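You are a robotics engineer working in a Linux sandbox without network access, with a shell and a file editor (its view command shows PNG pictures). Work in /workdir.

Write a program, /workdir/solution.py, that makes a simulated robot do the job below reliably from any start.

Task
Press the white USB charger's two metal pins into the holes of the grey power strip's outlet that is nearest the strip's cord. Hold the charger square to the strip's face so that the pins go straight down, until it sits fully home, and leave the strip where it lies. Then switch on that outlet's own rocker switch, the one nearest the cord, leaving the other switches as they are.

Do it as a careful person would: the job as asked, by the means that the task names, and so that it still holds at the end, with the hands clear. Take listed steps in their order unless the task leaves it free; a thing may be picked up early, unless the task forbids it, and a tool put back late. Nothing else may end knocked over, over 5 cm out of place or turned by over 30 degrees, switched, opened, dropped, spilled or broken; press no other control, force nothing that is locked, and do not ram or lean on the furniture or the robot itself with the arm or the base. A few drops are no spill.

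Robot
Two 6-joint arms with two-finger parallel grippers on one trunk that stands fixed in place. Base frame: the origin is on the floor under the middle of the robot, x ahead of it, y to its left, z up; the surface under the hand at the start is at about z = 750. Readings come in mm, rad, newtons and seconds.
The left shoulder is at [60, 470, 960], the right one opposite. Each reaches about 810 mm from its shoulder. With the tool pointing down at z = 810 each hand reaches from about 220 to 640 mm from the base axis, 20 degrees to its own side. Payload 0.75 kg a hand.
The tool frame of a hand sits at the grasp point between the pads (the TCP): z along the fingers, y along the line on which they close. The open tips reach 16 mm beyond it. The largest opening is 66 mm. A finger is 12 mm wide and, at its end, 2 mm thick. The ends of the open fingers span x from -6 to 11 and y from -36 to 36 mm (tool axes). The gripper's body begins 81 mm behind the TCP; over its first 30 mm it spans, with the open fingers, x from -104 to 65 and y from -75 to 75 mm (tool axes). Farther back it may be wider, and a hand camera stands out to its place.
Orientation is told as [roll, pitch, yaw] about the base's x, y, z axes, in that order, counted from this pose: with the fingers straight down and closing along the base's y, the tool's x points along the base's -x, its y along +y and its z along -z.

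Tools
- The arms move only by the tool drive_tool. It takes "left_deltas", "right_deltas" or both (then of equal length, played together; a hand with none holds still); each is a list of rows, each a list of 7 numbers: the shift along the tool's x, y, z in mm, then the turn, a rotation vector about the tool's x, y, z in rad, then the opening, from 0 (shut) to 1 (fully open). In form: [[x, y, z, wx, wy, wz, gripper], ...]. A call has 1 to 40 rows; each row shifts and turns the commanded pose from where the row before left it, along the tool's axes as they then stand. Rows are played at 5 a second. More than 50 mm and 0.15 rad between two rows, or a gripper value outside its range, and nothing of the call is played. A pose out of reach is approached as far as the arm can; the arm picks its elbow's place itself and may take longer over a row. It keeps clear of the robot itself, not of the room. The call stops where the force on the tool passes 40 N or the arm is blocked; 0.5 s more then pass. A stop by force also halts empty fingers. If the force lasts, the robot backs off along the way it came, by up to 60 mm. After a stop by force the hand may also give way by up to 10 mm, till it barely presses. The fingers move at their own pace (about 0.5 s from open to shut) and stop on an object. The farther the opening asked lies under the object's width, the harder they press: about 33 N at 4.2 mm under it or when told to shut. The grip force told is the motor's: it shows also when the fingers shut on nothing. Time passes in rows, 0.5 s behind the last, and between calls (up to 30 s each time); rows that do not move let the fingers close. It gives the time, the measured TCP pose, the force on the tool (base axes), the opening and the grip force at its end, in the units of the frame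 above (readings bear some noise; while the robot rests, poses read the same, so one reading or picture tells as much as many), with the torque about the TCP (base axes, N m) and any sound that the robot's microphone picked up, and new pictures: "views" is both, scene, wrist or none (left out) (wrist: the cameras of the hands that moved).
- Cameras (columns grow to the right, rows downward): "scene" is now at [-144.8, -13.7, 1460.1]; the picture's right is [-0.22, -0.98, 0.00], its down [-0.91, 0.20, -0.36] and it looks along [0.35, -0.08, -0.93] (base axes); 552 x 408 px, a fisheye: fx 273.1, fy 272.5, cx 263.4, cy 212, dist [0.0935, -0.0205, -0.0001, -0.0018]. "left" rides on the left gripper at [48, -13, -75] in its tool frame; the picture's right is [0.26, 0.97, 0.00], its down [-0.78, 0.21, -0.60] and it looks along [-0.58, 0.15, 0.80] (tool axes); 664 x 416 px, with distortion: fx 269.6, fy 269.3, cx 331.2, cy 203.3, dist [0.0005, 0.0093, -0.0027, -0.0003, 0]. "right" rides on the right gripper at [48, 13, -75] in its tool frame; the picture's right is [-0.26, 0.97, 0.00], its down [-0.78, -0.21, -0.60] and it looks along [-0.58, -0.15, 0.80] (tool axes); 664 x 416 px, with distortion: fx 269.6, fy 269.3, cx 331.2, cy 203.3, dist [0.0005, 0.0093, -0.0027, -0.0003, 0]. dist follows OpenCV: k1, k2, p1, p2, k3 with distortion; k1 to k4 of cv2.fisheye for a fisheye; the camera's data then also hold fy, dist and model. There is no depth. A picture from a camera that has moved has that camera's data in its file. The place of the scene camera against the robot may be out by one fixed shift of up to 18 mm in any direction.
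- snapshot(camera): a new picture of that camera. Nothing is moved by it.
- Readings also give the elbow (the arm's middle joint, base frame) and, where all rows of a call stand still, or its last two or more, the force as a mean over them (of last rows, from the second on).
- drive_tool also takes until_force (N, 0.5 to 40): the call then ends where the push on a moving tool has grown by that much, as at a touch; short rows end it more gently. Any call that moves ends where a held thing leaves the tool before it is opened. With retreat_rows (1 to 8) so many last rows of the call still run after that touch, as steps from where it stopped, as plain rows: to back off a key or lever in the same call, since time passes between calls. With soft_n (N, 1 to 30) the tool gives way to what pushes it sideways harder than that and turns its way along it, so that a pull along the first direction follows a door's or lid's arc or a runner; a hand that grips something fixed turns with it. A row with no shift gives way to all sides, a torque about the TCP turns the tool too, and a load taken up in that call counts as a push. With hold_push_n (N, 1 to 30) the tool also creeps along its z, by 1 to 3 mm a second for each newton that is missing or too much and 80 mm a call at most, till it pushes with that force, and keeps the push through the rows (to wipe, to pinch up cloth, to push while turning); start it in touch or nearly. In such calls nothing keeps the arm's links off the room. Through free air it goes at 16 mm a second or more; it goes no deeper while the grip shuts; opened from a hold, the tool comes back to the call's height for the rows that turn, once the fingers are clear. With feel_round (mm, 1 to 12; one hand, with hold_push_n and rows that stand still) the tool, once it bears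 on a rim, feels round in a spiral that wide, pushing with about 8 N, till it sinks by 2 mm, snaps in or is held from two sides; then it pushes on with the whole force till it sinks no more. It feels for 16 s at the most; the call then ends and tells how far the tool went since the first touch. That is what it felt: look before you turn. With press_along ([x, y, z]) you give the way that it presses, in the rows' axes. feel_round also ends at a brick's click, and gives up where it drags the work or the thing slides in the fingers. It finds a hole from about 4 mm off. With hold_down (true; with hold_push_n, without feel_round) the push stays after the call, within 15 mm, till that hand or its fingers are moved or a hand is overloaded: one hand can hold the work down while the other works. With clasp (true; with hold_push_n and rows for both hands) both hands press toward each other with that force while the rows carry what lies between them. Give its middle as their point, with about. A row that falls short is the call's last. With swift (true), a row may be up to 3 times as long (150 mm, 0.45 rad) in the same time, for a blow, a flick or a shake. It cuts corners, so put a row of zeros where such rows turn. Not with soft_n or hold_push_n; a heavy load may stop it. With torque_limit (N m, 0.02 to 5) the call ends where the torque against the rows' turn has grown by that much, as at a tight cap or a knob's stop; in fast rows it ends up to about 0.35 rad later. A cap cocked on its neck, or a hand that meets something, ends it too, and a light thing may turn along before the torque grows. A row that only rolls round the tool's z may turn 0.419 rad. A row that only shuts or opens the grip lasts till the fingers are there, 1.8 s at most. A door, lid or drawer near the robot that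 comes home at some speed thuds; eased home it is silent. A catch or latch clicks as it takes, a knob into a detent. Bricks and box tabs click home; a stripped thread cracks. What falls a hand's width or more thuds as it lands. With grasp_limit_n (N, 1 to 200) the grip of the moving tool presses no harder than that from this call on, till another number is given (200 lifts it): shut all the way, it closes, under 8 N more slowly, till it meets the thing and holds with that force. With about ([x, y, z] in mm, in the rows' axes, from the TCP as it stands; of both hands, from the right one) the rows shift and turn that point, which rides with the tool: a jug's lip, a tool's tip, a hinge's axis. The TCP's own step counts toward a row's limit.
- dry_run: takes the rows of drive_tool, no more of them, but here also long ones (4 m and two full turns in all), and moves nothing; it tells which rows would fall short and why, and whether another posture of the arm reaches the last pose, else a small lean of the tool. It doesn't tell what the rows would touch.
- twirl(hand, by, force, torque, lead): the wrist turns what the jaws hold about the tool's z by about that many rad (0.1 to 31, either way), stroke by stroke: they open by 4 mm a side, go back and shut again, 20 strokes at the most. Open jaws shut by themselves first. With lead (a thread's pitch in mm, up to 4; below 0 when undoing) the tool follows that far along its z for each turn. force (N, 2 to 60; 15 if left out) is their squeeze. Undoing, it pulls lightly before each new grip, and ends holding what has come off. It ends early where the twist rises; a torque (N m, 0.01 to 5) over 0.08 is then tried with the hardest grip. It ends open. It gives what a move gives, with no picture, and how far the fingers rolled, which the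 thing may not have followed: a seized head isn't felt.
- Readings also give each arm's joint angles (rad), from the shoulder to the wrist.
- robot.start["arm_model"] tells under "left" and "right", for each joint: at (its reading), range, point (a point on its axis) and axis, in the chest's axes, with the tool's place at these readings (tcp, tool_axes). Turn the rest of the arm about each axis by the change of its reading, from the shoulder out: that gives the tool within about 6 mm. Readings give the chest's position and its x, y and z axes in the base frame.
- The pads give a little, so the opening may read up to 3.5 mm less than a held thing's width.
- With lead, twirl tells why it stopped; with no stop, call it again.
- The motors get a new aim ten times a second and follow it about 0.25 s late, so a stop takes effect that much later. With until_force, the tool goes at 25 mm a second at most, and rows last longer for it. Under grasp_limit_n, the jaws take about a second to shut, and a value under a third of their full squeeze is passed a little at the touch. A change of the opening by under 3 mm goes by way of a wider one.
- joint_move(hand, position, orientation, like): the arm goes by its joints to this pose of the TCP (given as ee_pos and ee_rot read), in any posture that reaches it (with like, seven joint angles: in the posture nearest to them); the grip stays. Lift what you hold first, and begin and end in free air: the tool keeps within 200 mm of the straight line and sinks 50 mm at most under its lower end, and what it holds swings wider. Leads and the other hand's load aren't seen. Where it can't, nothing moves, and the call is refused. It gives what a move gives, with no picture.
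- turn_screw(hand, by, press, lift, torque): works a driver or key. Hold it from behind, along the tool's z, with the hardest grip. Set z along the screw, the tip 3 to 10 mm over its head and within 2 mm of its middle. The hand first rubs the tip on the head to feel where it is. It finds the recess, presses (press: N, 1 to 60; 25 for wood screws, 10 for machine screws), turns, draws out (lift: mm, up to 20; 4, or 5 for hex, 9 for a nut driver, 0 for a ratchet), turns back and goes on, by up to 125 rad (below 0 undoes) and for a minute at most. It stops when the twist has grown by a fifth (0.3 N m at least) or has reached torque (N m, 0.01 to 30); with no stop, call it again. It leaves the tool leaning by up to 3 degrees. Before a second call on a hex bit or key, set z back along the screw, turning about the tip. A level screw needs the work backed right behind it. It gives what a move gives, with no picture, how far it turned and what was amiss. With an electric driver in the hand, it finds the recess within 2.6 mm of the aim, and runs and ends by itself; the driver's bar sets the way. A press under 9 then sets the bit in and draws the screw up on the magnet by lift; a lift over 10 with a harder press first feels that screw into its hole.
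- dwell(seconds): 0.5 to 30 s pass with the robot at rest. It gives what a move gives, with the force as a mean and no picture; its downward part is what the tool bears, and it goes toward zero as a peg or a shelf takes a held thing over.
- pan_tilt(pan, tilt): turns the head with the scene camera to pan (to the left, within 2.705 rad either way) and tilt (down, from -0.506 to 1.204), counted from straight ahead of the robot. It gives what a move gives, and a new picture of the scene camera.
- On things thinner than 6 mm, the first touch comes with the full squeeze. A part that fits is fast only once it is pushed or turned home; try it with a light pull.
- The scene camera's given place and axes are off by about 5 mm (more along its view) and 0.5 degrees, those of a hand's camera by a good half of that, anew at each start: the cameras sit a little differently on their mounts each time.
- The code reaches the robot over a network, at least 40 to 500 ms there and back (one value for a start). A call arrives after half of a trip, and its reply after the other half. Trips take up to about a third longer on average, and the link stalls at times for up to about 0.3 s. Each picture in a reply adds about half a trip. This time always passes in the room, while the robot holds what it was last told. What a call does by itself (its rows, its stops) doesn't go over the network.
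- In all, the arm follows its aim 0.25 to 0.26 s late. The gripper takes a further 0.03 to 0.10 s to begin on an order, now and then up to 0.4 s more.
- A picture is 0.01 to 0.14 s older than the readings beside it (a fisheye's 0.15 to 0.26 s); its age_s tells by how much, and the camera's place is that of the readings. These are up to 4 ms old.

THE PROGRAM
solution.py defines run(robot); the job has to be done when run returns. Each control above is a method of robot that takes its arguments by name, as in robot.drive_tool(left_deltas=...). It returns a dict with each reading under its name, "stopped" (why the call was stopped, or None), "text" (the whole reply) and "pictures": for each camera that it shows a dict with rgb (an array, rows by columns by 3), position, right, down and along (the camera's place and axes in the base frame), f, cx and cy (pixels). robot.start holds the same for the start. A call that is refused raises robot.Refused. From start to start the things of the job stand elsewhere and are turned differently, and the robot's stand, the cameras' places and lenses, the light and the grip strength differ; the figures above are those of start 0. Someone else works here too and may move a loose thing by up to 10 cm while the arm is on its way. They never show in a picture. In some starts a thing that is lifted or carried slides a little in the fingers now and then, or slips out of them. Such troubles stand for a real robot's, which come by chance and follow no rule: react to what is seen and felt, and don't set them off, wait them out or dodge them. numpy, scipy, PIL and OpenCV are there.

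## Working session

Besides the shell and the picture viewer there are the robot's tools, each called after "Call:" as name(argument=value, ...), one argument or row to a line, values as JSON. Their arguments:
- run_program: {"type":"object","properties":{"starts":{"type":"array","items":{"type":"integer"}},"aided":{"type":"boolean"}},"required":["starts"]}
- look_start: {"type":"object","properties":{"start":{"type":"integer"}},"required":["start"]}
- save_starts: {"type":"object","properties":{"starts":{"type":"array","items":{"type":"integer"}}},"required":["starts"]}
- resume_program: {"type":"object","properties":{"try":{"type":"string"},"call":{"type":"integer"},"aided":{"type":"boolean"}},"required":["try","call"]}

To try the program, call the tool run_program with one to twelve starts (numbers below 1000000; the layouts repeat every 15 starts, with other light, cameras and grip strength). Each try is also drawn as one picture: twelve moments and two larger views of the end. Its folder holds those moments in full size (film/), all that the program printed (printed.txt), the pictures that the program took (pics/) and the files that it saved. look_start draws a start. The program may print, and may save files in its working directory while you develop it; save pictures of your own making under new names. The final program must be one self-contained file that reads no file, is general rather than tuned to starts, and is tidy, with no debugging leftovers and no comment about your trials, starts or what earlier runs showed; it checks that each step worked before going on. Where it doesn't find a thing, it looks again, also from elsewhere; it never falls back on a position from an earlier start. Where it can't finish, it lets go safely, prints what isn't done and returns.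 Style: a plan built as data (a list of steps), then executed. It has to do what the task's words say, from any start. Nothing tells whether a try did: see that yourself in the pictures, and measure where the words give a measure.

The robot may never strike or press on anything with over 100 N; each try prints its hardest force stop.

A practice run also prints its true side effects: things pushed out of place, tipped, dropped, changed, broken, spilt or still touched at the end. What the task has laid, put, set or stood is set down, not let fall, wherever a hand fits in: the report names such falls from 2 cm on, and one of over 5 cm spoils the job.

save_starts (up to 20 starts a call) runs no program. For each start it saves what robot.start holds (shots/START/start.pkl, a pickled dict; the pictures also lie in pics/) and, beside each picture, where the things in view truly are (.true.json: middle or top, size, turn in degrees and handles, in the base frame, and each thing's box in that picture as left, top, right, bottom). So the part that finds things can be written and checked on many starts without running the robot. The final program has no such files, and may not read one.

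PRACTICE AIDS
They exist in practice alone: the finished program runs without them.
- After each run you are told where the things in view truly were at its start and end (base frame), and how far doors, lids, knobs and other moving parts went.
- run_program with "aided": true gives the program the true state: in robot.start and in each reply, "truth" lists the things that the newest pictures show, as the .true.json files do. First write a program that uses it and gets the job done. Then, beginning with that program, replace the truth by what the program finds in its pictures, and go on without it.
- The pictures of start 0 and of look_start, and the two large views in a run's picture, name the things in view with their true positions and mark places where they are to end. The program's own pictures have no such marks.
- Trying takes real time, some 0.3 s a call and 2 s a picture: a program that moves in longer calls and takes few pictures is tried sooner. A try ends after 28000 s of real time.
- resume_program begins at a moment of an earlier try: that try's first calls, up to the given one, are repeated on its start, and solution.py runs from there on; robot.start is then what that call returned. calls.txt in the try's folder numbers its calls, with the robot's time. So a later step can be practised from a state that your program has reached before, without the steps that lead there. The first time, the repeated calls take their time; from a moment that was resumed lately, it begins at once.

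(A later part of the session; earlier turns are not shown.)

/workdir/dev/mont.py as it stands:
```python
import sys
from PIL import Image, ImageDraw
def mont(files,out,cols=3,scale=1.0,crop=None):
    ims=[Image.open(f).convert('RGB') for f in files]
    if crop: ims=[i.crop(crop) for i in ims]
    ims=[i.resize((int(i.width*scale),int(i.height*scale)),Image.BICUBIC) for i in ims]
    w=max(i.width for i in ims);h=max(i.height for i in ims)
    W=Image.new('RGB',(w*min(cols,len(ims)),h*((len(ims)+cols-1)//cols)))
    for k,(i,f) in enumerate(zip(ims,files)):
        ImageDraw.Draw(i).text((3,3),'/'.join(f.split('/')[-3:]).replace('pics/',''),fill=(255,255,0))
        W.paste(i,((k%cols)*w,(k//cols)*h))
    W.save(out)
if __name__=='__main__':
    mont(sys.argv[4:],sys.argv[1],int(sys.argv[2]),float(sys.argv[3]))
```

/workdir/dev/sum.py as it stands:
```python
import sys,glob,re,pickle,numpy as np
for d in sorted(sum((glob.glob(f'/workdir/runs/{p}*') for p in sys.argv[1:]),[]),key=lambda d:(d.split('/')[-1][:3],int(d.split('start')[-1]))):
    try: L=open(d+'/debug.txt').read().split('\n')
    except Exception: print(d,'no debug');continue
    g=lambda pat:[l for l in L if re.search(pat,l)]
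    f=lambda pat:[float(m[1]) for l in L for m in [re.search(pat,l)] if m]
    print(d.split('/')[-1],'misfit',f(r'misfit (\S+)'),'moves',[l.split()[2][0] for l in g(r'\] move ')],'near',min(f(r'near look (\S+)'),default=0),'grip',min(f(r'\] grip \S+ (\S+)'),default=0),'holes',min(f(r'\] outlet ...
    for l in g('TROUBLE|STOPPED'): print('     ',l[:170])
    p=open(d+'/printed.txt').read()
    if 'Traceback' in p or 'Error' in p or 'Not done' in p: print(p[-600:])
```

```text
truly, at the end (base frame, mm): USB charger middle [377.0, 150.0, 796.0], turned 82.0 degrees; power strip middle [453.0, 126.0, 766.0], turned 81.0 degrees; fifth outlet switch middle [372.0, 120.0, 784.0], turned to 11.0 degrees (shut -11.0, open 11.0); pillow biscuit middle [334.0, -406.0, 765.0], turned 32.0 degrees; chocolate tart middle [360.0, -432.0, 766.0], turned -33.0 degrees; pillow biscuit middle [340.0, -384.0, 767.0], turned 23.0 degrees; pillow biscuit middle [344.0, -456.0, 755.0], turned -102.0 degrees; pillow biscuit middle [334.0, -417.0, 755.0], turned -3.0 degrees; pillow biscuit middle [349.0, -436.0, 755.0], turned -68.0 degrees; pillow biscuit middle [332.0, -400.0, 755.0], turned 27.0 degrees; pillow biscuit middle [354.0, -410.0, 755.0], turned 20.0 degrees; pillow biscuit middle [327.0, -385.0, 755.0], turned 16.0 degrees; pillow biscuit middle [309.0, -379.0, 755.0], turned -69.0 degrees; chocolate tart middle [354.0, -382.0, 756.0], turned -72.0 degrees; pillow biscuit middle [372.0, -405.0, 755.0], turned -2.0 degrees; pillow biscuit middle [384.0, -420.0, 755.0], turned -60.0 degrees
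truly, parts that move: fifth outlet switch turns from -11 (shut) to 11 (open) degrees: -11 at the start, -11 to 11 on the way, 11 at the end; sealer outlet switch turns from -11 (shut) to 11 (open) degrees: 11 at the start, 11 to 11 on the way, 11 at the end; third outlet switch turns from -11 (shut) to 11 (open) degrees: -11 at the start, -11 to -11 on the way, -11 at the end; second outlet switch turns from -11 (shut) to 11 (open) degrees: 11 at the start, 11 to 11 on the way, 11 at the end; first outlet switch turns from -11 (shut) to 11 (open) degrees: 11 at the start, 11 to 11 on the way, 11 at the end; kitchen scale tare button slides from 0 (shut) to 2 (open) mm: -0 at the start, -0 to -0 on the way, -0 at the end; sealer arm turns from 0 (shut) to 70 (open) degrees: -0 at the start, -0 to -0 on the way, -0 at the end
bring it to the outlet: the left arm fell short: out of reach
press the charger in: the pins are not in the outlet
find the charger: the left arm fell short: stopped in row 3 (left hand): the force on the tool passed its limit at 40 N (the readings are from after the stop); the commanded pose is now the measured one
find the strip: the left arm fell short: out of reach
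calls 329 cpu 80

start 20: the program ran to its end; ended at 490 s after 185 calls; force stops 0; side effects: none; picture: runs/012_start20/film.png
truly, at the start (base frame, mm): USB charger middle [404.0, -115.0, 769.0], turned -27.0 degrees; power strip middle [440.0, 91.0, 766.0], turned 108.0 degrees; fifth outlet switch middle [370.0, 49.0, 784.0], turned to -11.0 degrees (shut -11.0, open 11.0); sealer outlet switch middle [411.0, 63.0, 784.0], turned to 11.0 degrees (shut -11.0, open 11.0); third outlet switch middle [452.0, 76.0, 784.0], turned to -11.0 degrees (shut -11.0, open 11.0); second outlet switch middle [493.0, 90.0, 784.0], turned to 11.0 degrees (shut -11.0, open 11.0); first outlet switch middle [534.0, 103.0, 784.0], turned to 11.0 degrees (shut -11.0, open 11.0); sticky label middle [469.0, -213.0, 752.0], turned -59.0 degrees; backing paper middle [469.0, -213.0, 750.0], turned -59.0 degrees; blue marker pen middle [597.0, -188.0, 822.0], turned -57.0 degrees; mix label middle [585.0, 320.0, 750.0], turned -78.0 degrees; backing paper middle [585.0, 320.0, 750.0], turned -78.0 degrees; mesh pen holder middle [570.0, -216.0, 796.0], turned -86.0 degrees; tart label middle [635.0, 335.0, 750.0], turned -98.0 degrees; backing paper middle [635.0, 335.0, 750.0], turned -98.0 degrees; pillow biscuit middle [409.0, -429.0, 755.0], turned -69.0 degrees
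truly, at the end (base frame, mm): USB charger middle [362.0, 77.0, 797.0], turned 108.0 degrees; power strip middle [440.0, 91.0, 766.0], turned 108.0 degrees; fifth outlet switch middle [371.0, 49.0, 784.0], turned to 11.0 degrees (shut -11.0, open 11.0); pillow biscuit middle [409.0, -429.0, 755.0], turned -69.0 degrees; pillow biscuit middle [427.0, -435.0, 755.0], turned 16.0 degrees; chocolate tart middle [460.0, -482.0, 766.0], turned -33.0 degrees; chocolate tart middle [454.0, -432.0, 756.0], turned -72.0 degrees; biscuit bag middle [507.0, -449.0, 755.0]; tongs middle [600.0, 526.0, 765.0], turned -84.0 degrees; sticky label middle [469.0, -213.0, 752.0], turned -59.0 degrees; backing paper middle [469.0, -213.0, 750.0], turned -59.0 degrees; mix label middle [585.0, 320.0, 750.0], turned -78.0 degrees; sealer arm middle [622.0, -703.0, 920.0], turned to -0.0 degrees (shut 0.0, open 70.0); mesh pen holder middle [570.0, -216.0, 796.0], turned -86.0 degrees; tart label middle [635.0, 335.0, 750.0], turned -98.0 degrees
truly, parts that move: fifth outlet switch turns from -11 (shut) to 11 (open) degrees: -11 at the start, -11 to 11 on the way, 11 at the end; sealer outlet switch turns from -11 (shut) to 11 (open) degrees: 11 at the start, 11 to 11 on the way, 11 at the end; third outlet switch turns from -11 (shut) to 11 (open) degrees: -11 at the start, -11 to -11 on the way, -11 at the end; second outlet switch turns from -11 (shut) to 11 (open) degrees: 11 at the start, 11 to 11 on the way, 11 at the end; first outlet switch turns from -11 (shut) to 11 (open) degrees: 11 at the start, 11 to 11 on the way, 11 at the end; kitchen scale tare button slides from 0 (shut) to 2 (open) mm: -0 at the start, -0 to -0 on the way, -0 at the end; sealer arm turns from 0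 (shut) to 70 (open) degrees: -0 at the start, -0 to -0 on the way, -0 at the end
calls 185 cpu 30

start 21: the program ran to its end; ended at 372 s after 146 calls; force stops 0; side effects: none; picture: runs/012_start21/film.png
truly, at the start (base frame, mm): USB charger middle [328.0, -20.0, 769.0], turned -119.0 degrees; power strip middle [352.0, 202.0, 766.0], turned 37.0 degrees; first outlet switch middle [393.0, 116.0, 784.0], turned to 11.0 degrees (shut -11.0, open 11.0); second outlet switch middle [367.0, 151.0, 784.0], turned to 11.0 degrees (shut -11.0, open 11.0); third outlet switch middle [342.0, 186.0, 784.0], turned to -11.0 degrees (shut -11.0, open 11.0); blue marker pen middle [547.0, -138.0, 822.0], turned -57.0 degrees; sticky label middle [419.0, -163.0, 752.0], turned -59.0 degrees; backing paper middle [419.0, -163.0, 750.0], turned -59.0 degrees; mesh pen holder middle [520.0, -166.0, 796.0], turned -86.0 degrees; mix label middle [535.0, 370.0, 750.0], turned -78.0 degrees; backing paper middle [535.0, 370.0, 750.0], turned -78.0 degrees; blue marker cap middle [547.0, -154.0, 768.0], turned -57.0 degrees; tart label middle [585.0, 385.0, 750.0], turned -98.0 degrees; backing paper middle [585.0, 385.0, 750.0], turned -98.0 degrees; tongs middle [550.0, 576.0, 765.0], turned -84.0 degrees; kitchen scale tare button middle [693.0, 389.0, 769.0], slid to -0.0 (shut 0.0, open 2.0)
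truly, at the end (base frame, mm): USB charger middle [314.0, 272.0, 796.0], turned 37.0 degrees; power strip middle [352.0, 201.0, 766.0], turned 37.0 degrees; fifth outlet switch middle [290.0, 254.0, 784.0], turned to 11.0 degrees (shut -11.0, open 11.0); pillow biscuit middle [384.0, -406.0, 765.0], turned 32.0 degrees; pillow biscuit middle [390.0, -384.0, 767.0], turned 23.0 degrees; chocolate tart middle [410.0, -432.0, 766.0], turned -33.0 degrees; pillow biscuit middle [359.0, -379.0, 755.0], turned -69.0 degrees; pillow biscuit middle [384.0, -417.0, 755.0], turned -3.0 degrees; pillow biscuit middle [382.0, -400.0, 755.0], turned 27.0 degrees; pillow biscuit middle [394.0, -456.0, 755.0], turned -102.0 degrees; pillow biscuit middle [377.0, -385.0, 755.0], turned 16.0 degrees; pillow biscuit middle [399.0, -436.0, 755.0], turned -68.0 degrees; pillow biscuit middle [404.0, -410.0, 755.0], turned 20.0 degrees; chocolate tart middle [404.0, -382.0, 756.0], turned -72.0 degrees; pillow biscuit middle [422.0, -405.0, 755.0], turned -2.0 degrees; pillow biscuit middle [434.0, -420.0, 755.0], turned -60.0 degrees
truly, parts that move: first outlet switch turns from -11 (shut) to 11 (open) degrees: 11 at the start, 11 to 11 on the way, 11 at the end; second outlet switch turns from -11 (shut) to 11 (open) degrees: 11 at the start, 11 to 11 on the way, 11 at the end; third outlet switch turns from -11 (shut) to 11 (open) degrees: -11 at the start, -11 to -11 on the way, -11 at the end; kitchen scale tare button slides from 0 (shut) to 2 (open) mm: -0 at the start, -0 to -0 on the way, -0 at the end; fifth outlet switch turns from -11 (shut) to 11 (open) degrees: -11 at the start, -11 to 11 on the way, 11 at the end; sealer outlet switch turns from -11 (shut) to 11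 (open) degrees: 11 at the start, 11 to 11 on the way, 11 at the end; sealer arm turns from 0 (shut) to 70 (open) degrees: -0 at the start, -0 to -0 on the way, -0 at the end
calls 146 cpu 23

start 23: the program ran to its end; ended at 408 s after 175 calls; force stops 0; side effects: none; picture: runs/012_start23/film.png
truly, at the start (base frame, mm): USB charger middle [346.0, -149.0, 769.0], turned -169.0 degrees; power strip middle [389.0, 135.0, 766.0], turned 119.0 degrees; fifth outlet switch middle [328.0, 81.0, 784.0], turned to -11.0 degrees (shut -11.0, open 11.0); sealer outlet switch middle [366.0, 102.0, 784.0], turned to 11.0 degrees (shut -11.0, open 11.0); third outlet switch middle [403.0, 122.0, 784.0], turned to -11.0 degrees (shut -11.0, open 11.0); second outlet switch middle [441.0, 143.0, 784.0], turned to 11.0 degrees (shut -11.0, open 11.0); first outlet switch middle [479.0, 164.0, 784.0], turned to 11.0 degrees (shut -11.0, open 11.0); blue marker pen middle [547.0, -238.0, 822.0], turned -57.0 degrees; sticky label middle [419.0, -263.0, 752.0], turned -59.0 degrees; backing paper middle [419.0, -263.0, 750.0], turned -59.0 degrees; mesh pen holder middle [520.0, -266.0, 796.0], turned -86.0 degrees; mix label middle [535.0, 270.0, 750.0], turned -78.0 degrees; backing paper middle [535.0, 270.0, 750.0], turned -78.0 degrees; blue marker cap middle [547.0, -254.0, 768.0], turned -57.0 degrees; tart label middle [585.0, 285.0, 750.0], turned -98.0 degrees; backing paper middle [585.0, 285.0, 750.0], turned -98.0 degrees
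truly, at the end (base frame, mm): USB charger middle [312.0, 109.0, 796.0], turned 119.0 degrees; power strip middle [387.0, 136.0, 766.0], turned 118.0 degrees; fifth outlet switch middle [326.0, 83.0, 784.0], turned to 11.0 degrees (shut -11.0, open 11.0); pillow biscuit middle [390.0, -484.0, 767.0], turned 23.0 degrees; pillow biscuit middle [359.0, -479.0, 755.0], turned -69.0 degrees; pillow biscuit middle [384.0, -506.0, 765.0], turned 32.0 degrees; pillow biscuit middle [377.0, -485.0, 755.0], turned 16.0 degrees; pillow biscuit middle [382.0, -500.0, 755.0], turned 27.0 degrees; pillow biscuit middle [384.0, -517.0, 755.0], turned -3.0 degrees; chocolate tart middle [404.0, -482.0, 756.0], turned -72.0 degrees; chocolate tart middle [410.0, -532.0, 766.0], turned -33.0 degrees; pillow biscuit middle [404.0, -510.0, 755.0], turned 20.0 degrees; pillow biscuit middle [399.0, -536.0, 755.0], turned -68.0 degrees; pillow biscuit middle [422.0, -505.0, 755.0], turned -2.0 degrees; pillow biscuit middle [394.0, -556.0, 755.0], turned -102.0 degrees; pillow biscuit middle [437.0, -496.0, 755.0], turned -52.0 degrees
truly, parts that move: fifth outlet switch turns from -11 (shut) to 11 (open) degrees: -11 at the start, -11 to 11 on the way, 11 at the end; sealer outlet switch turns from -11 (shut) to 11 (open) degrees: 11 at the start, 11 to 11 on the way, 11 at the end; third outlet switch turns from -11 (shut) to 11 (open) degrees: -11 at the start, -11 to -11 on the way, -11 at the end; second outlet switch turns from -11 (shut) to 11 (open) degrees: 11 at the start, 11 to 11 on the way, 11 at the end; first outlet switch turns from -11 (shut) to 11 (open) degrees: 11 at the start, 11 to 11 on the way, 11 at the end; kitchen scale tare button slides from 0 (shut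) to 2 (open) mm: -0 at the start, -0 to -0 on the way, -0 at the end; sealer arm turns from 0 (shut) to 70 (open) degrees: -0 at the start, -0 to -0 on the way, -0 at the end
calls 175 cpu 30

start 24: the program ran to its end; ended at 375 s after 152 calls; force stops 0; side effects: none; picture: runs/012_start24/film.png
truly, at the start (base frame, mm): USB charger middle [606.0, -91.0, 769.0], turned 64.0 degrees; power strip middle [426.0, 35.0, 766.0], turned 106.0 degrees; fifth outlet switch middle [355.0, -5.0, 784.0], turned to -11.0 degrees (shut -11.0, open 11.0); sealer outlet switch middle [397.0, 8.0, 784.0], turned to 11.0 degrees (shut -11.0, open 11.0); third outlet switch middle [438.0, 20.0, 784.0], turned to -11.0 degrees (shut -11.0, open 11.0); second outlet switch middle [479.0, 32.0, 784.0], turned to 11.0 degrees (shut -11.0, open 11.0); sticky label middle [469.0, -263.0, 752.0], turned -59.0 degrees; backing paper middle [469.0, -263.0, 750.0], turned -59.0 degrees; blue marker pen middle [597.0, -238.0, 822.0], turned -57.0 degrees; first outlet switch middle [521.0, 44.0, 784.0], turned to 11.0 degrees (shut -11.0, open 11.0); mesh pen holder middle [570.0, -266.0, 796.0], turned -86.0 degrees; blue marker cap middle [597.0, -254.0, 768.0], turned -57.0 degrees; pillow biscuit middle [409.0, -479.0, 755.0], turned -69.0 degrees; pillow biscuit middle [440.0, -484.0, 767.0], turned 23.0 degrees; pillow biscuit middle [427.0, -485.0, 755.0], turned 16.0 degrees; chocolate tart middle [453.0, -482.0, 756.0], turned -72.0 degrees
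truly, at the end (base frame, mm): USB charger middle [347.0, 25.0, 797.0], turned 105.0 degrees; power strip middle [427.0, 36.0, 766.0], turned 106.0 degrees; fifth outlet switch middle [356.0, -4.0, 784.0], turned to 11.0 degrees (shut -11.0, open 11.0); chocolate tart middle [453.0, -482.0, 756.0], turned -72.0 degrees; chocolate tart middle [460.0, -532.0, 766.0], turned -33.0 degrees; biscuit bag middle [507.0, -499.0, 755.0]; sticky label middle [469.0, -263.0, 752.0], turned -59.0 degrees; backing paper middle [469.0, -263.0, 750.0], turned -59.0 degrees; mesh pen holder middle [570.0, -266.0, 796.0], turned -86.0 degrees; tongs middle [600.0, 475.0, 765.0], turned -84.0 degrees; blue marker pen middle [597.0, -238.0, 822.0], turned -57.0 degrees; mix label middle [585.0, 270.0, 750.0], turned -78.0 degrees; backing paper middle [585.0, 270.0, 750.0], turned -78.0 degrees
truly, parts that move: fifth outlet switch turns from -11 (shut) to 11 (open) degrees: -11 at the start, -11 to 11 on the way, 11 at the end; sealer outlet switch turns from -11 (shut) to 11 (open) degrees: 11 at the start, 11 to 11 on the way, 11 at the end; third outlet switch turns from -11 (shut) to 11 (open) degrees: -11 at the start, -11 to -11 on the way, -11 at the end; second outlet switch turns from -11 (shut) to 11 (open) degrees: 11 at the start, 11 to 11 on the way, 11 at the end; first outlet switch turns from -11 (shut) to 11 (open) degrees: 11 at the start, 11 to 11 on the way, 11 at the end; kitchen scale tare button slides from 0 (shut) to 2 (open) mm: -0 at the start, -0 to -0 on the way, -0 at the end
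calls 152 cpu 25

start 25: the program ran to its end; ended at 1187 s after 444 calls; force stops 0; side effects: none; picture: runs/012_start25/film.png
truly, at the start (base frame, mm): USB charger middle [478.0, -128.0, 769.0], turned -62.0 degrees; power strip middle [369.0, 33.0, 766.0], turned 102.0 degrees; fifth outlet switch middle [295.0, -1.0, 784.0], turned to -11.0 degrees (shut -11.0, open 11.0); second outlet switch middle [422.0, 26.0, 784.0], turned to 11.0 degrees (shut -11.0, open 11.0); third outlet switch middle [380.0, 17.0, 784.0], turned to -11.0 degrees (shut -11.0, open 11.0); first outlet switch middle [464.0, 35.0, 784.0], turned to 11.0 degrees (shut -11.0, open 11.0); sealer outlet switch middle [338.0, 8.0, 784.0], turned to 11.0 degrees (shut -11.0, open 11.0); sticky label middle [469.0, -213.0, 752.0], turned -59.0 degrees; backing paper middle [469.0, -213.0, 750.0], turned -59.0 degrees; blue marker pen middle [597.0, -188.0, 822.0], turned -57.0 degrees; mesh pen holder middle [570.0, -216.0, 796.0], turned -86.0 degrees; mix label middle [585.0, 320.0, 750.0], turned -78.0 degrees; blue marker cap middle [597.0, -204.0, 768.0], turned -57.0 degrees; tart label middle [635.0, 335.0, 750.0], turned -98.0 degrees; pillow biscuit middle [409.0, -429.0, 755.0], turned -69.0 degrees; pillow biscuit middle [440.0, -434.0, 767.0], turned 23.0 degrees
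truly, at the end (base frame, mm): USB charger middle [289.0, 32.0, 797.0], turned 102.0 degrees; power strip middle [369.0, 36.0, 766.0], turned 102.0 degrees; fifth outlet switch middle [296.0, 2.0, 784.0], turned to 11.0 degrees (shut -11.0, open 11.0); pillow biscuit middle [409.0, -429.0, 755.0], turned -69.0 degrees; pillow biscuit middle [427.0, -435.0, 755.0], turned 16.0 degrees; chocolate tart middle [460.0, -482.0, 766.0], turned -33.0 degrees; chocolate tart middle [454.0, -432.0, 756.0], turned -72.0 degrees; biscuit bag middle [507.0, -449.0, 755.0]; sticky label middle [469.0, -213.0, 752.0], turned -59.0 degrees; backing paper middle [469.0, -213.0, 750.0], turned -59.0 degrees; tongs middle [600.0, 526.0, 765.0], turned -84.0 degrees; mix label middle [585.0, 320.0, 750.0], turned -78.0 degrees; backing paper middle [585.0, 320.0, 750.0], turned -78.0 degrees; sealer arm middle [622.0, -703.0, 920.0], turned to -0.0 degrees (shut 0.0, open 70.0); mesh pen holder middle [570.0, -216.0, 796.0], turned -86.0 degrees; blue marker pen middle [597.0, -188.0, 822.0], turned -57.0 degrees
truly, parts that move: fifth outlet switch turns from -11 (shut) to 11 (open) degrees: -11 at the start, -11 to 11 on the way, 11 at the end; second outlet switch turns from -11 (shut) to 11 (open) degrees: 11 at the start, 11 to 11 on the way, 11 at the end; third outlet switch turns from -11 (shut) to 11 (open) degrees: -11 at the start, -11 to -11 on the way, -11 at the end; first outlet switch turns from -11 (shut) to 11 (open) degrees: 11 at the start, 11 to 11 on the way, 11 at the end; sealer outlet switch turns from -11 (shut) to 11 (open) degrees: 11 at the start, 11 to 11 on the way, 11 at the end; sealer arm turns from 0 (shut) to 70 (open) degrees: -0 at the start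, -0 to -0 on the way, -0 at the end
press the charger in: the strip is not seen where it was
find the charger: the strip has been moved
find the charger: the strip has been moved
find the charger: the strip has been moved
find the charger: the strip has been moved
find the charger: the strip has been moved
find the charger: the strip has been moved
calls 444 cpu 71

start 26: the program ran to its end; ended at 382 s after 168 calls; force stops 12, the hardest at 41 N; side effects: power strip was pushed out of place; charger is still touched; picture: runs/012_start26/film.png
truly, at the start (base frame, mm): USB charger middle [359.0, -135.0, 769.0], turned 178.0 degrees; power strip middle [522.0, -51.0, 766.0], turned 85.0 degrees; fifth outlet switch middle [441.0, -62.0, 784.0], turned to -11.0 degrees (shut -11.0, open 11.0); sticky label middle [469.0, -263.0, 752.0], turned -59.0 degrees; backing paper middle [469.0, -263.0, 750.0], turned -59.0 degrees; blue marker pen middle [597.0, -238.0, 822.0], turned -57.0 degrees; mesh pen holder middle [570.0, -266.0, 796.0], turned -86.0 degrees; sealer outlet switch middle [485.0, -66.0, 784.0], turned to 11.0 degrees (shut -11.0, open 11.0); third outlet switch middle [527.0, -70.0, 784.0], turned to -11.0 degrees (shut -11.0, open 11.0); blue marker cap middle [597.0, -254.0, 768.0], turned -57.0 degrees; pillow biscuit middle [409.0, -479.0, 755.0], turned -69.0 degrees; pillow biscuit middle [440.0, -484.0, 767.0], turned 23.0 degrees; pillow biscuit middle [427.0, -485.0, 755.0], turned 16.0 degrees; second outlet switch middle [570.0, -74.0, 784.0], turned to 11.0 degrees (shut -11.0, open 11.0); chocolate tart middle [453.0, -482.0, 756.0], turned -72.0 degrees; pillow biscuit middle [434.0, -506.0, 765.0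], turned 32.0 degrees
truly, at the end (base frame, mm): USB charger middle [306.0, -159.0, 860.0], turned 108.0 degrees; power strip middle [373.0, -77.0, 766.0], turned 100.0 degrees; third outlet switch middle [383.0, -93.0, 784.0], turned to -11.0 degrees (shut -11.0, open 11.0); second outlet switch middle [425.0, -86.0, 784.0], turned to 11.0 degrees (shut -11.0, open 11.0); first outlet switch middle [468.0, -78.0, 784.0], turned to 11.0 degrees (shut -11.0, open 11.0); sticky label middle [469.0, -263.0, 752.0], turned -59.0 degrees; pillow biscuit middle [409.0, -479.0, 755.0], turned -69.0 degrees; pillow biscuit middle [440.0, -484.0, 767.0], turned 23.0 degrees; pillow biscuit middle [434.0, -506.0, 765.0], turned 32.0 degrees; mesh pen holder middle [570.0, -266.0, 796.0], turned -86.0 degrees; pillow biscuit middle [427.0, -485.0, 755.0], turned 16.0 degrees; pillow biscuit middle [432.0, -500.0, 755.0], turned 27.0 degrees; blue marker pen middle [597.0, -238.0, 822.0], turned -57.0 degrees; pillow biscuit middle [434.0, -517.0, 755.0], turned -3.0 degrees; chocolate tart middle [453.0, -482.0, 756.0], turned -72.0 degrees; chocolate tart middle [460.0, -532.0, 766.0], turned -33.0 degrees
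truly, parts that move: fifth outlet switch turns from -11 (shut) to 11 (open) degrees: -11 at the start, -11 to -11 on the way, -11 at the end; sealer outlet switch turns from -11 (shut) to 11 (open) degrees: 11 at the start, 11 to 11 on the way, 11 at the end; third outlet switch turns from -11 (shut) to 11 (open) degrees: -11 at the start, -11 to -11 on the way, -11 at the end; second outlet switch turns from -11 (shut) to 11 (open) degrees: 11 at the start, 11 to 11 on the way, 11 at the end; first outlet switch turns from -11 (shut) to 11 (open) degrees: 11 at the start, 11 to 11 on the way, 11 at the end
adings are from after the stop); the commanded pose is now the measured one
find the strip: the left arm fell short: stopped in row 7 (left hand): the force on the tool passed its limit at 40 N (the readings are from after the stop); the commanded pose is now the measured one
find the strip: the left arm fell short: stopped in row 6 (left hand): the force on the tool passed its limit at 40 N (the readings are from after the stop); the commanded pose is now the measured one
find the strip: the left arm fell short: stopped in row 5 (left hand): the force on the tool passed its limit at 40 N (the readings are from after the stop); the commanded pose is now the measured one
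find the strip: the left arm fell short: stopped in row 6 (left hand): the force on the tool passed its limit at 41 N (the readings are from after the stop); the commanded pose is now the measured one
find the strip: the left arm fell short: stopped in row 4 (left hand): the force on the tool passed its limit at 40 N (the readings are from after the stop); the commanded pose is now the measured one
find the strip: the left arm fell short: stopped in row 5 (left hand): the force on the tool passed its limit at 40 N (the readings are from after the stop); the commanded pose is now the measured one
Traceback (most recent call last):
  File "solution.py", line 1627, in run
    _run(_Robot(robot))
    ~~~~^^^^^^^^^^^^^^^
  File "solution.py", line 1520, in run
    job.park()
    ~~~~~~~~^^
  File "solution.py", line 1177, in park
    self.free_hand()
    ~~~~~~~~~~~~~~^^
  File "solution.py", line 1171, in free_hand
    self.lay_down(self.charger)
    ~~~~~~~~~~~~~^^^^^^^^^^^^^^
  File "solution.py", line 1338, in lay_down
    self.bring_over(place, 30)
    ~~~~~~~~~~~~~~~^^^^^^^^^^^
  File "solution.py", line 1326, in bring_over
    arm.travel(self.room, joints[0], carry(self.grip, CHARGER_POINTS[::10]))
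    ~~~~~~~~~~^^^^^^^^^^^^^^^^^^^^^^^^^^^^^^^^^^^^^^^^^^^^^^^^^^^^^^^^^^^^^^
  File "solution.py", line 877, in travel
    if self.follow(path[1:] + (up + down + way * (up - down)) / 2):
       ~~~~~~~~~~~^^^^^^^^^^^^^^^^^^^^^^^^^^^^^^^^^^^^^^^^^^^^^^^^
  File "solution.py", line 827, in follow
    raise Trouble(f"the {self.name} arm fell short: {stopped or 'out of reach'}")
<run_path>.Trouble: the left arm fell short: stopped in row 6 (left hand): the force on the tool passed its limit at 40 N (the readings are from after the stop); the commanded pose is now the measured one

calls 168 cpu 29

start 27: the program ran to its end; ended at 442 s after 170 calls; force stops 0; side effects: none; picture: runs/012_start27/film.png
truly, at the start (base frame, mm): USB charger middle [498.0, -59.0, 769.0], turned 9.0 degrees; power strip middle [416.0, 96.0, 766.0], turned 86.0 degrees; fifth outlet switch middle [335.0, 83.0, 784.0], turned to -11.0 degrees (shut -11.0, open 11.0); sealer outlet switch middle [379.0, 80.0, 784.0], turned to 11.0 degrees (shut -11.0, open 11.0); blue marker pen middle [547.0, -238.0, 822.0], turned -57.0 degrees; third outlet switch middle [421.0, 77.0, 784.0], turned to -11.0 degrees (shut -11.0, open 11.0); sticky label middle [419.0, -263.0, 752.0], turned -59.0 degrees; backing paper middle [419.0, -263.0, 750.0], turned -59.0 degrees; second outlet switch middle [465.0, 75.0, 784.0], turned to 11.0 degrees (shut -11.0, open 11.0); mesh pen holder middle [520.0, -266.0, 796.0], turned -86.0 degrees; first outlet switch middle [507.0, 72.0, 784.0], turned to 11.0 degrees (shut -11.0, open 11.0)
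truly, at the end (base frame, mm): USB charger middle [339.0, 113.0, 796.0], turned 87.0 degrees; power strip middle [416.0, 95.0, 766.0], turned 86.0 degrees; fifth outlet switch middle [336.0, 83.0, 784.0], turned to 11.0 degrees (shut -11.0, open 11.0); pillow biscuit middle [390.0, -484.0, 767.0], turned 23.0 degrees; pillow biscuit middle [359.0, -479.0, 755.0], turned -69.0 degrees; pillow biscuit middle [384.0, -506.0, 765.0], turned 32.0 degrees; pillow biscuit middle [377.0, -485.0, 755.0], turned 16.0 degrees; pillow biscuit middle [382.0, -500.0, 755.0], turned 27.0 degrees; chocolate tart middle [404.0, -482.0, 756.0], turned -72.0 degrees; pillow biscuit middle [384.0, -517.0, 755.0], turned -3.0 degrees; chocolate tart middle [410.0, -532.0, 766.0], turned -33.0 degrees; pillow biscuit middle [404.0, -510.0, 755.0], turned 20.0 degrees; pillow biscuit middle [399.0, -536.0, 755.0], turned -68.0 degrees; pillow biscuit middle [422.0, -505.0, 755.0], turned -2.0 degrees; pillow biscuit middle [394.0, -556.0, 755.0], turned -102.0 degrees; pillow biscuit middle [437.0, -496.0, 755.0], turned -52.0 degrees
truly, parts that move: fifth outlet switch turns from -11 (shut) to 11 (open) degrees: -11 at the start, -11 to 11 on the way, 11 at the end; sealer outlet switch turns from -11 (shut) to 11 (open) degrees: 11 at the start, 11 to 11 on the way, 11 at the end; third outlet switch turns from -11 (shut) to 11 (open) degrees: -11 at the start, -11 to -11 on the way, -11 at the end; second outlet switch turns from -11 (shut) to 11 (open) degrees: 11 at the start, 11 to 11 on the way, 11 at the end; first outlet switch turns from -11 (shut) to 11 (open) degrees: 11 at the start, 11 to 11 on the way, 11 at the end; kitchen scale tare button slides from 0 (shut) to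 2 (open) mm: -0 at the start, -0 to -0 on the way, -0 at the end; sealer arm turns from 0 (shut) to 70 (open) degrees: -0 at the start, -0 to -0 on the way, -0 at the end
press the charger in: the strip is not seen where it was
calls 170 cpu 42

start 28: the program ran to its end; ended at 364 s after 156 calls; force stops 0; side effects: none; picture: runs/012_start28/film.png
truly, at the start (base frame, mm): USB charger middle [345.0, 8.0, 769.0], turned 112.0 degrees; power strip middle [498.0, 135.0, 766.0], turned 62.0 degrees; fifth outlet switch middle [419.0, 156.0, 784.0], turned to -11.0 degrees (shut -11.0, open 11.0); mix label middle [535.0, 320.0, 750.0], turned -78.0 degrees; backing paper middle [535.0, 320.0, 750.0], turned -78.0 degrees; blue marker pen middle [547.0, -188.0, 822.0], turned -57.0 degrees; sticky label middle [419.0, -213.0, 752.0], turned -59.0 degrees; backing paper middle [419.0, -213.0, 750.0], turned -59.0 degrees; sealer outlet switch middle [458.0, 135.0, 784.0], turned to 11.0 degrees (shut -11.0, open 11.0); tart label middle [585.0, 335.0, 750.0], turned -98.0 degrees; backing paper middle [585.0, 335.0, 750.0], turned -98.0 degrees; mesh pen holder middle [520.0, -216.0, 796.0], turned -86.0 degrees; third outlet switch middle [496.0, 116.0, 784.0], turned to -11.0 degrees (shut -11.0, open 11.0); blue marker cap middle [547.0, -204.0, 768.0], turned -57.0 degrees; second outlet switch middle [534.0, 96.0, 784.0], turned to 11.0 degrees (shut -11.0, open 11.0); first outlet switch middle [572.0, 76.0, 784.0], turned to 11.0 degrees (shut -11.0, open 11.0)
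truly, at the end (base frame, mm): USB charger middle [433.0, 182.0, 796.0], turned 62.0 degrees; power strip middle [498.0, 135.0, 766.0], turned 62.0 degrees; fifth outlet switch middle [420.0, 155.0, 784.0], turned to 11.0 degrees (shut -11.0, open 11.0); pillow biscuit middle [384.0, -456.0, 765.0], turned 32.0 degrees; pillow biscuit middle [390.0, -434.0, 767.0], turned 23.0 degrees; pillow biscuit middle [359.0, -429.0, 755.0], turned -69.0 degrees; pillow biscuit middle [377.0, -435.0, 755.0], turned 16.0 degrees; pillow biscuit middle [382.0, -450.0, 755.0], turned 27.0 degrees; pillow biscuit middle [384.0, -467.0, 755.0], turned -3.0 degrees; chocolate tart middle [410.0, -482.0, 766.0], turned -33.0 degrees; chocolate tart middle [404.0, -432.0, 756.0], turned -72.0 degrees; pillow biscuit middle [404.0, -460.0, 755.0], turned 20.0 degrees; pillow biscuit middle [399.0, -486.0, 755.0], turned -68.0 degrees; pillow biscuit middle [394.0, -506.0, 755.0], turned -102.0 degrees; pillow biscuit middle [421.0, -455.0, 755.0], turned -2.0 degrees; pillow biscuit middle [434.0, -470.0, 755.0], turned -60.0 degrees
truly, parts that move: fifth outlet switch turns from -11 (shut) to 11 (open) degrees: -11 at the start, -11 to 11 on the way, 11 at the end; sealer outlet switch turns from -11 (shut) to 11 (open) degrees: 11 at the start, 11 to 11 on the way, 11 at the end; third outlet switch turns from -11 (shut) to 11 (open) degrees: -11 at the start, -11 to -11 on the way, -11 at the end; second outlet switch turns from -11 (shut) to 11 (open) degrees: 11 at the start, 11 to 11 on the way, 11 at the end; first outlet switch turns from -11 (shut) to 11 (open) degrees: 11 at the start, 11 to 11 on the way, 11 at the end; kitchen scale tare button slides from 0 (shut)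 to 2 (open) mm: -0 at the start, -0 to -0 on the way, -0 at the end; sealer arm turns from 0 (shut) to 70 (open) degrees: -0 at the start, -0 to -0 on the way, -0 at the end
calls 156 cpu 17

start 29: the program ran to its end; ended at 568 s after 235 calls; force stops 1, the hardest at 41 N; side effects: none; picture: runs/012_start29/film.png
truly, at the start (base frame, mm): USB charger middle [536.0, -41.0, 769.0], turned -38.0 degrees; power strip middle [315.0, 94.0, 766.0], turned 142.0 degrees; sticky label middle [419.0, -213.0, 752.0], turned -59.0 degrees; backing paper middle [419.0, -213.0, 750.0], turned -59.0 degrees; blue marker pen middle [547.0, -188.0, 822.0], turned -57.0 degrees; first outlet switch middle [386.0, 157.0, 784.0], turned to 11.0 degrees (shut -11.0, open 11.0); mesh pen holder middle [520.0, -216.0, 796.0], turned -86.0 degrees; second outlet switch middle [360.0, 123.0, 784.0], turned to 11.0 degrees (shut -11.0, open 11.0); third outlet switch middle [333.0, 88.0, 784.0], turned to -11.0 degrees (shut -11.0, open 11.0); blue marker cap middle [547.0, -204.0, 768.0], turned -57.0 degrees; mix label middle [535.0, 320.0, 750.0], turned -78.0 degrees; pillow biscuit middle [359.0, -429.0, 755.0], turned -69.0 degrees; backing paper middle [535.0, 320.0, 750.0], turned -78.0 degrees; pillow biscuit middle [390.0, -434.0, 767.0], turned 23.0 degrees; pillow biscuit middle [377.0, -435.0, 755.0], turned 16.0 degrees; chocolate tart middle [404.0, -432.0, 756.0], turned -72.0 degrees
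truly, at the end (base frame, mm): USB charger middle [246.0, 48.0, 796.0], turned -38.0 degrees; power strip middle [315.0, 94.0, 766.0], turned 142.0 degrees; fifth outlet switch middle [281.0, 21.0, 784.0], turned to 11.0 degrees (shut -11.0, open 11.0); pillow biscuit middle [384.0, -456.0, 765.0], turned 32.0 degrees; pillow biscuit middle [390.0, -434.0, 767.0], turned 23.0 degrees; pillow biscuit middle [359.0, -429.0, 755.0], turned -69.0 degrees; pillow biscuit middle [377.0, -435.0, 755.0], turned 16.0 degrees; pillow biscuit middle [382.0, -450.0, 755.0], turned 27.0 degrees; chocolate tart middle [410.0, -482.0, 766.0], turned -33.0 degrees; pillow biscuit middle [384.0, -467.0, 755.0], turned -3.0 degrees; chocolate tart middle [404.0, -432.0, 756.0], turned -72.0 degrees; pillow biscuit middle [404.0, -460.0, 755.0], turned 20.0 degrees; pillow biscuit middle [399.0, -486.0, 755.0], turned -68.0 degrees; pillow biscuit middle [394.0, -506.0, 755.0], turned -102.0 degrees; pillow biscuit middle [422.0, -455.0, 755.0], turned -2.0 degrees; pillow biscuit middle [434.0, -470.0, 755.0], turned -60.0 degrees
truly, parts that move: first outlet switch turns from -11 (shut) to 11 (open) degrees: 11 at the start, 11 to 11 on the way, 11 at the end; second outlet switch turns from -11 (shut) to 11 (open) degrees: 11 at the start, 11 to 11 on the way, 11 at the end; third outlet switch turns from -11 (shut) to 11 (open) degrees: -11 at the start, -11 to -11 on the way, -11 at the end; fifth outlet switch turns from -11 (shut) to 11 (open) degrees: -11 at the start, -11 to 11 on the way, 11 at the end; sealer outlet switch turns from -11 (shut) to 11 (open) degrees: 11 at the start, 11 to 11 on the way, 11 at the end; sealer arm turns from 0 (shut) to 70 (open) degrees: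 -0 at the start, -0 to -0 on the way, -0 at the end
see that it sits fully home: the left arm fell short: stopped in row 2 (left hand): the force on the tool passed its limit at 41 N (the readings are from after the stop); the commanded pose is now the measured one
find the charger: the strip has been moved
calls 235 cpu 41
```

```bash
cd /workdir
python3 dev/sum.py 012 | cut -c1-190 | awk '/^012/{n=0} {n++} n<=6' | sed 's/the force on the tool passed.*//' ; for s in 17 26 19; do echo "## $s"; grep -A7 -m1 '== bring it' runs/012_start$s/debug.txt | cut -c1-330; grep 'way left' runs/012_start$s/debug.txt | sed -n '9,11p'; done
```

```text
012_start16 misfit [1.58] moves ['r', 'r', 'r', 'r', 'r', 'r', 'r', 'r', 'r', 'r', 'r', 'r'] near 0.3 grip 0 holes 0 looks 0 pokes 0 pre [] insp []
      [56] TROUBLE the charger no longer lies where it was
      [68] TROUBLE the charger no longer lies where it was
      [82] TROUBLE the charger no longer lies where it was
      [94] TROUBLE the charger no longer lies where it was
      [106] TROUBLE the charger no longer lies where it was
012_start17 misfit [1.13] moves ['r', 'l', 'l'] near 0.86 grip 0.53 holes 8.0 looks 6 pokes 0 pre [] insp []
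      [110] TROUBLE the strip is not seen where it was
      [174] TROUBLE the pins are not in the outlet
      [177] STOPPED stopped in row 33 (left hand): 
      [177] TROUBLE the left arm fell short: stopped in row 33 (left hand): 
      [182] STOPPED stopped in row 5 (left hand): 
012_start19 misfit [1.68, 1.12] moves ['r', 'l', 'l', 'l'] near 0.84 grip 0.53 holes 7.0 looks 11 pokes 1 pre [0.98] insp [('0.95', '-0.31'), ('0.94', '-0.6')]
      [123] TROUBLE the left arm fell short: out of reach
      [186] TROUBLE the pins are not in the outlet
      [197] STOPPED stopped in row 3 (left hand): 
      [197] TROUBLE the left arm fell short: stopped in row 3 (left hand): 
      [213] TROUBLE the left arm fell short: out of reach
012_start20 misfit [1.03] moves ['r', 'l'] near 0.93 grip 0.88 holes 8.0 looks 5 pokes 1 pre [0.97] insp [('0.94', '-0.73'), ('0.90', '-0.47')]
012_start21 misfit [2.52] moves ['r', 'l'] near 0.91 grip 0.86 holes 6.0 looks 5 pokes 1 pre [0.96] insp [('1.00', '-0.43'), ('1.00', '-0.19')]
012_start23 misfit [2.06] moves ['r', 'l'] near 0.86 grip 0.77 holes 8.0 looks 7 pokes 1 pre [0.93] insp [('0.86', '-0.03'), ('0.85', '-0.2')]
012_start24 misfit [0.88] moves ['r', 'l'] near 0.92 grip 0.86 holes 7.0 looks 5 pokes 1 pre [0.97] insp [('0.93', '-0.76'), ('0.94', '-0.79')]
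012_start25 misfit [2.25, 1.76, 2.64, 1.61, 1.94, 1.54, 1.69] moves ['r', 'l'] near 0.91 grip 0.79 holes 6.0 looks 5 pokes 1 pre [0.93] insp [('0.91', '-0.41'), ('0.99', '0.23')]
      [128] TROUBLE the strip is not seen where it was
      [134] TROUBLE the strip has been moved
      [174] TROUBLE the strip has been moved
      [214] TROUBLE the strip has been moved
      [262] TROUBLE the strip has been moved
012_start26 misfit [1.46] moves ['r', 'l'] near 0.88 grip 0.55 holes 8.0 looks 4 pokes 0 pre [] insp []
      [128] TROUBLE the strip is not seen where it was
      [133] STOPPED stopped in row 4 (left hand): 
      [133] TROUBLE the left arm fell short: stopped in row 4 (left hand): 
      [138] STOPPED stopped in row 6 (left hand): 
      [138] TROUBLE the left arm fell short: stopped in row 6 (left hand): 
012_start27 misfit [1.08] moves ['r', 'l'] near 0.8 grip 0.86 holes 6.0 looks 4 pokes 1 pre [0.92] insp [('0.97', '0.05'), ('0.97', '-0.34')]
      [133] TROUBLE the strip is not seen where it was
012_start28 misfit [1.99] moves ['l'] near 0.94 grip 0.58 holes 6.0 looks 6 pokes 2 pre [0.95, 1.0] insp [('0.92', '3.78'), ('0.96', '-0.37'), ('0.98', '0.49')]
012_start29 misfit [0.98, 1.33] moves ['l', 'r'] near 0.92 grip 0.83 holes 7.0 looks 6 pokes 2 pre [0.96, 0.95] insp [('0.55', '0.7'), ('0.96', '0.96'), ('0.54', '-0.25'), ('0.75', '-0.1'), 
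      [161] STOPPED stopped in row 2 (left hand): 
      [161] TROUBLE the left arm fell short: stopped in row 2 (left hand): 
      [164] TROUBLE the strip has been moved
## 17
[104] == bring it to the outlet
[104] seats [1.27 9.74]
[104]      way left 0 spare 18.81 to [ 0.45  0.59  1.74  1.16  1.05 -2.19]
[106]      travel left [-0.57  0.97 -9.15]
[106] == steer the pins over the holes
[107] grip 30.80 0.95 1.00 [-0.27 -2.45  2.63 25.31  0.01  0.24]
[107] outlet 11 [-0.17  0.18  0.17 -0.2   0.    0.1 ]
[107]    tips [-1.3   3.97 20.16] [25.92  0.61  0.38]
[23]      way left 0 spare 27.82 to [ 0.08 -0.39  2.04 -0.    1.49  0.08]
[45]      way left None spare 64.20 to [ 0.37  0.65  1.29 -0.17  1.12  0.12]
[47]      way left None spare 59.37 to [ 0.29  0.25  1.97 -0.09  0.42  2.09]
## 26
[98] == bring it to the outlet
[98] seats [1.6 inf]
[98]      way left 0 spare 23.75 to [ 0.71  0.85  1.21  1.03  0.84 -1.64]
[100]      travel left [1.98 1.5  2.  ]
[100] == steer the pins over the holes
[101] grip 30.80 0.88 1.00 [ 0.27 -0.16 -1.17  8.3  -0.27 -0.01]
[101] outlet 10 [ 0.22 -0.37  0.19 -0.16 -0.21  0.14]
[101]    tips [ 1.94  4.16 25.4 ] [ 9.03 -0.53  0.16]
[31]      way left None spare 36.23 to [ 0.92  0.69  0.89 -0.15  1.14  2.3 ]
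[34]      way left None spare 29.76 to [ 0.99  0.35  1.84 -1.    0.28  2.45]
[36]      way left None spare 25.53 to [ 0.08 -0.39  2.04 -0.    1.49  0.08]
## 19
[121] == bring it to the outlet
[121] seats [1.21 9.4 ]
[121]      way left 0 spare 24.76 to [ 0.48  0.46  1.96  1.22  0.92 -2.23]
[123] TROUBLE the left arm fell short: out of reach
[123] == find the charger
[125]      glide left [-2.55 -3.83  1.05] 0.50 dq [ 7.29  0.83 -1.68  7.17  6.26  0.88] lag [ -0.61 -42.86  -4.85  13.52  -9.43 -14.41]
[125]      way left None spare 30.33 to [ 1.05  0.73  1.49 -2.28 -0.41 -1.15]
[126]      travel left [ 2.59  0.34 -2.71]
[23]      way left 0 spare 66.53 to [ 0.08 -0.39  2.04 -0.    1.49  0.08]
[44]      way left None spare 55.81 to [0.13 0.48 1.53 0.13 1.11 0.11]
[46]      way left None spare 55.56 to [ 0.2   0.01  2.26 -0.03  0.33  1.99]
```

```bash
cd /workdir; f(){ awk -v a=$2 -v b=$3 '{n=substr($1,2)+0} n>=a&&n<=b' runs/012_start$1/debug.txt | grep -v -E "$4" | cut -c1-150; }; echo "#17"; f 17 100 112 XXX; echo "#26"; f 26 101 128 'glide|travel'; echo "#19"; f 19 118 126 glide; python3 dev/mont.py pics/a.png 3 0.42 $(ls runs/012_start17/seen_*.jpg | awk -F_ '$3+0>=104&&$3+0<=112') $(ls runs/012_start26/seen_*.jpg | awk -F_ '$3+0>=98&&$3+0<=128')
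```

```text
#17
[100]      glide left [ 1.48  0.91 -0.8 ] 0.49 dq [ -0.87   0.8   -1.23 -15.02  -2.16   8.31] lag [  4.72 -22.31  10.25  21.04   3.91  -9.89]
[101]      glide left [ 1.    0.51 -0.15] 0.78 dq [-1.22 -0.15  0.58 -2.   -1.83 14.01] lag [  3.27 -20.64   1.02  28.68   3.65  -8.29]
[103]      glide left [-0.51  1.11 -4.11] 0.55 dq [ 0.07  5.46  3.28  4.12 -3.86  2.06] lag [  2.86 -47.51   6.96  16.92  10.2   -0.72]
[104] grip 31.00 0.92 1.00 [-0.15  0.15 -0.37  0.06  0.36 -0.09]
[104] == bring it to the outlet
[104] seats [1.27 9.74]
[104]      way left 0 spare 18.81 to [ 0.45  0.59  1.74  1.16  1.05 -2.19]
[106]      travel left [-0.57  0.97 -9.15]
[106] == steer the pins over the holes
[107] grip 30.80 0.95 1.00 [-0.27 -2.45  2.63 25.31  0.01  0.24]
[107] outlet 11 [-0.17  0.18  0.17 -0.2   0.    0.1 ]
[107]    tips [-1.3   3.97 20.16] [25.92  0.61  0.38]
[108]      glide left [ 2.61 -0.34 -1.87] 0.45 dq [ -0.42   5.94 -12.52  -6.13  -4.86   5.09] lag [ -2.73   0.08   5.83  15.3    9.34 -11.61]
[109]      glide left [ 0.6  -0.17 -1.84] 0.63 dq [-0.57  5.84  0.4   8.29 -1.04  0.38] lag [ -0.21 -34.46  12.2    7.02  10.38  -0.57]
[110] grip 30.80 0.81 1.00 [-0.32 -2.12  2.69 25.41  0.07 -0.21]
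[110] TROUBLE the strip is not seen where it was
[110] == find the charger
[112]      glide left [ 1.47 -0.16 -1.23] 1.64 dq [ -0.52   3.1   -3.47   1.33  -4.22 -28.25] lag [  0.15 -38.6   15.67   7.27   2.81  -3.88]
[112]      way left 25 spare 22.79 to [1.07 1.02 0.74 0.21 1.17 2.58]
#26
[101] grip 30.80 0.88 1.00 [ 0.27 -0.16 -1.17  8.3  -0.27 -0.01]
[101] outlet 10 [ 0.22 -0.37  0.19 -0.16 -0.21  0.14]
[101]    tips [ 1.94  4.16 25.4 ] [ 9.03 -0.53  0.16]
[106] grip 30.80 0.88 1.00 [ 0.28 -0.12 -1.19  8.52 -0.18  0.27]
[106] outlet 9 [-0.05 -0.01  0.27 -0.06 -0.14 -0.17]
[106]    tips [ 0.76  1.26 10.87] [ 0.78 -0.52  0.26]
[112] grip 30.80 0.86 1.00 [ 0.26 -0.1  -1.18  8.32 -0.2  -0.06]
[112] outlet 8 [ 0.06 -0.32  0.31 -0.25 -0.17  0.14]
[112]    tips [-0.14  0.13  3.34] [-0.01 -0.03 -0.37]
[112] == set the pins into the holes
[113]      press 0.00 [ 1.03  0.5  16.72] [3.7, -1.5, 4.6] []
[114]      press 1.50 [-0.9   0.91 12.48] [-4.9, 5.5, 4.3] []
[115]      press 1.50 [-0.34  0.75 11.05] [-5.3, 6.5, 7.6] []
[116]      press 1.50 [-0.24  0.48 10.84] [-6.2, 5.8, 8.2] []
[117]      press 3.00 [-0.55  0.18  8.82] [-7.1, 5.8, 8.3] []
[118]      press 3.00 [-0.12  0.03  7.21] [-13.1, 11.4, 12.8] []
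[119]      press 3.00 [-0.1   0.03  7.11] [-0.4, 2.9, 10.4] []
[120]      press 6.00 [-0.18  0.14  6.09] [-7.1, 6.0, 16.2] []
[121]      press 6.00 [-0.07  0.04  5.99] [-8.0, 6.6, 18.1] []
[122] grip 30.80 0.55 1.00 [ -0.32 -14.98  -3.72 -17.54  -0.62   0.17]
[122] outlet 8 [-0.38  0.7   0.38 -0.51 -0.26 -0.17]
[122]    tips [ -0.07 -21.45  -7.2 ] [-25.72  -0.35   0.6 ]
[122] == press the charger in
[123]      press 6 [-5.5   0.16  5.57] [-19.0, 15.7, 3.3] []
[124]      press 9 [-5.25  2.49  0.24] [-14.9, 15.3, 19.2] []
[125]      press 9 [-4.15  1.32  0.17] [-6.5, 9.1, 23.6] []
[126]      press 12 [-4.05  1.17  0.19] [-9.3, 10.0, 27.7] []
[127]      press 14 [-4.03  1.18  0.09] [-6.3, 6.5, 29.7] []
[128] grip 30.80 0.57 0.00 [ -0.43 -20.53  -3.9  -45.16  -0.47   0.42]
[128] TROUBLE the strip is not seen where it was
[128] == find the charger
#19
[121] grip 31.00 0.91 1.00 [-0.16  0.2  -0.7  -0.64  0.5   1.56]
[121] == bring it to the outlet
[121] seats [1.21 9.4 ]
[121]      way left 0 spare 24.76 to [ 0.48  0.46  1.96  1.22  0.92 -2.23]
[123] TROUBLE the left arm fell short: out of reach
[123] == find the charger
[125]      way left None spare 30.33 to [ 1.05  0.73  1.49 -2.28 -0.41 -1.15]
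[126]      travel left [ 2.59  0.34 -2.71]
```

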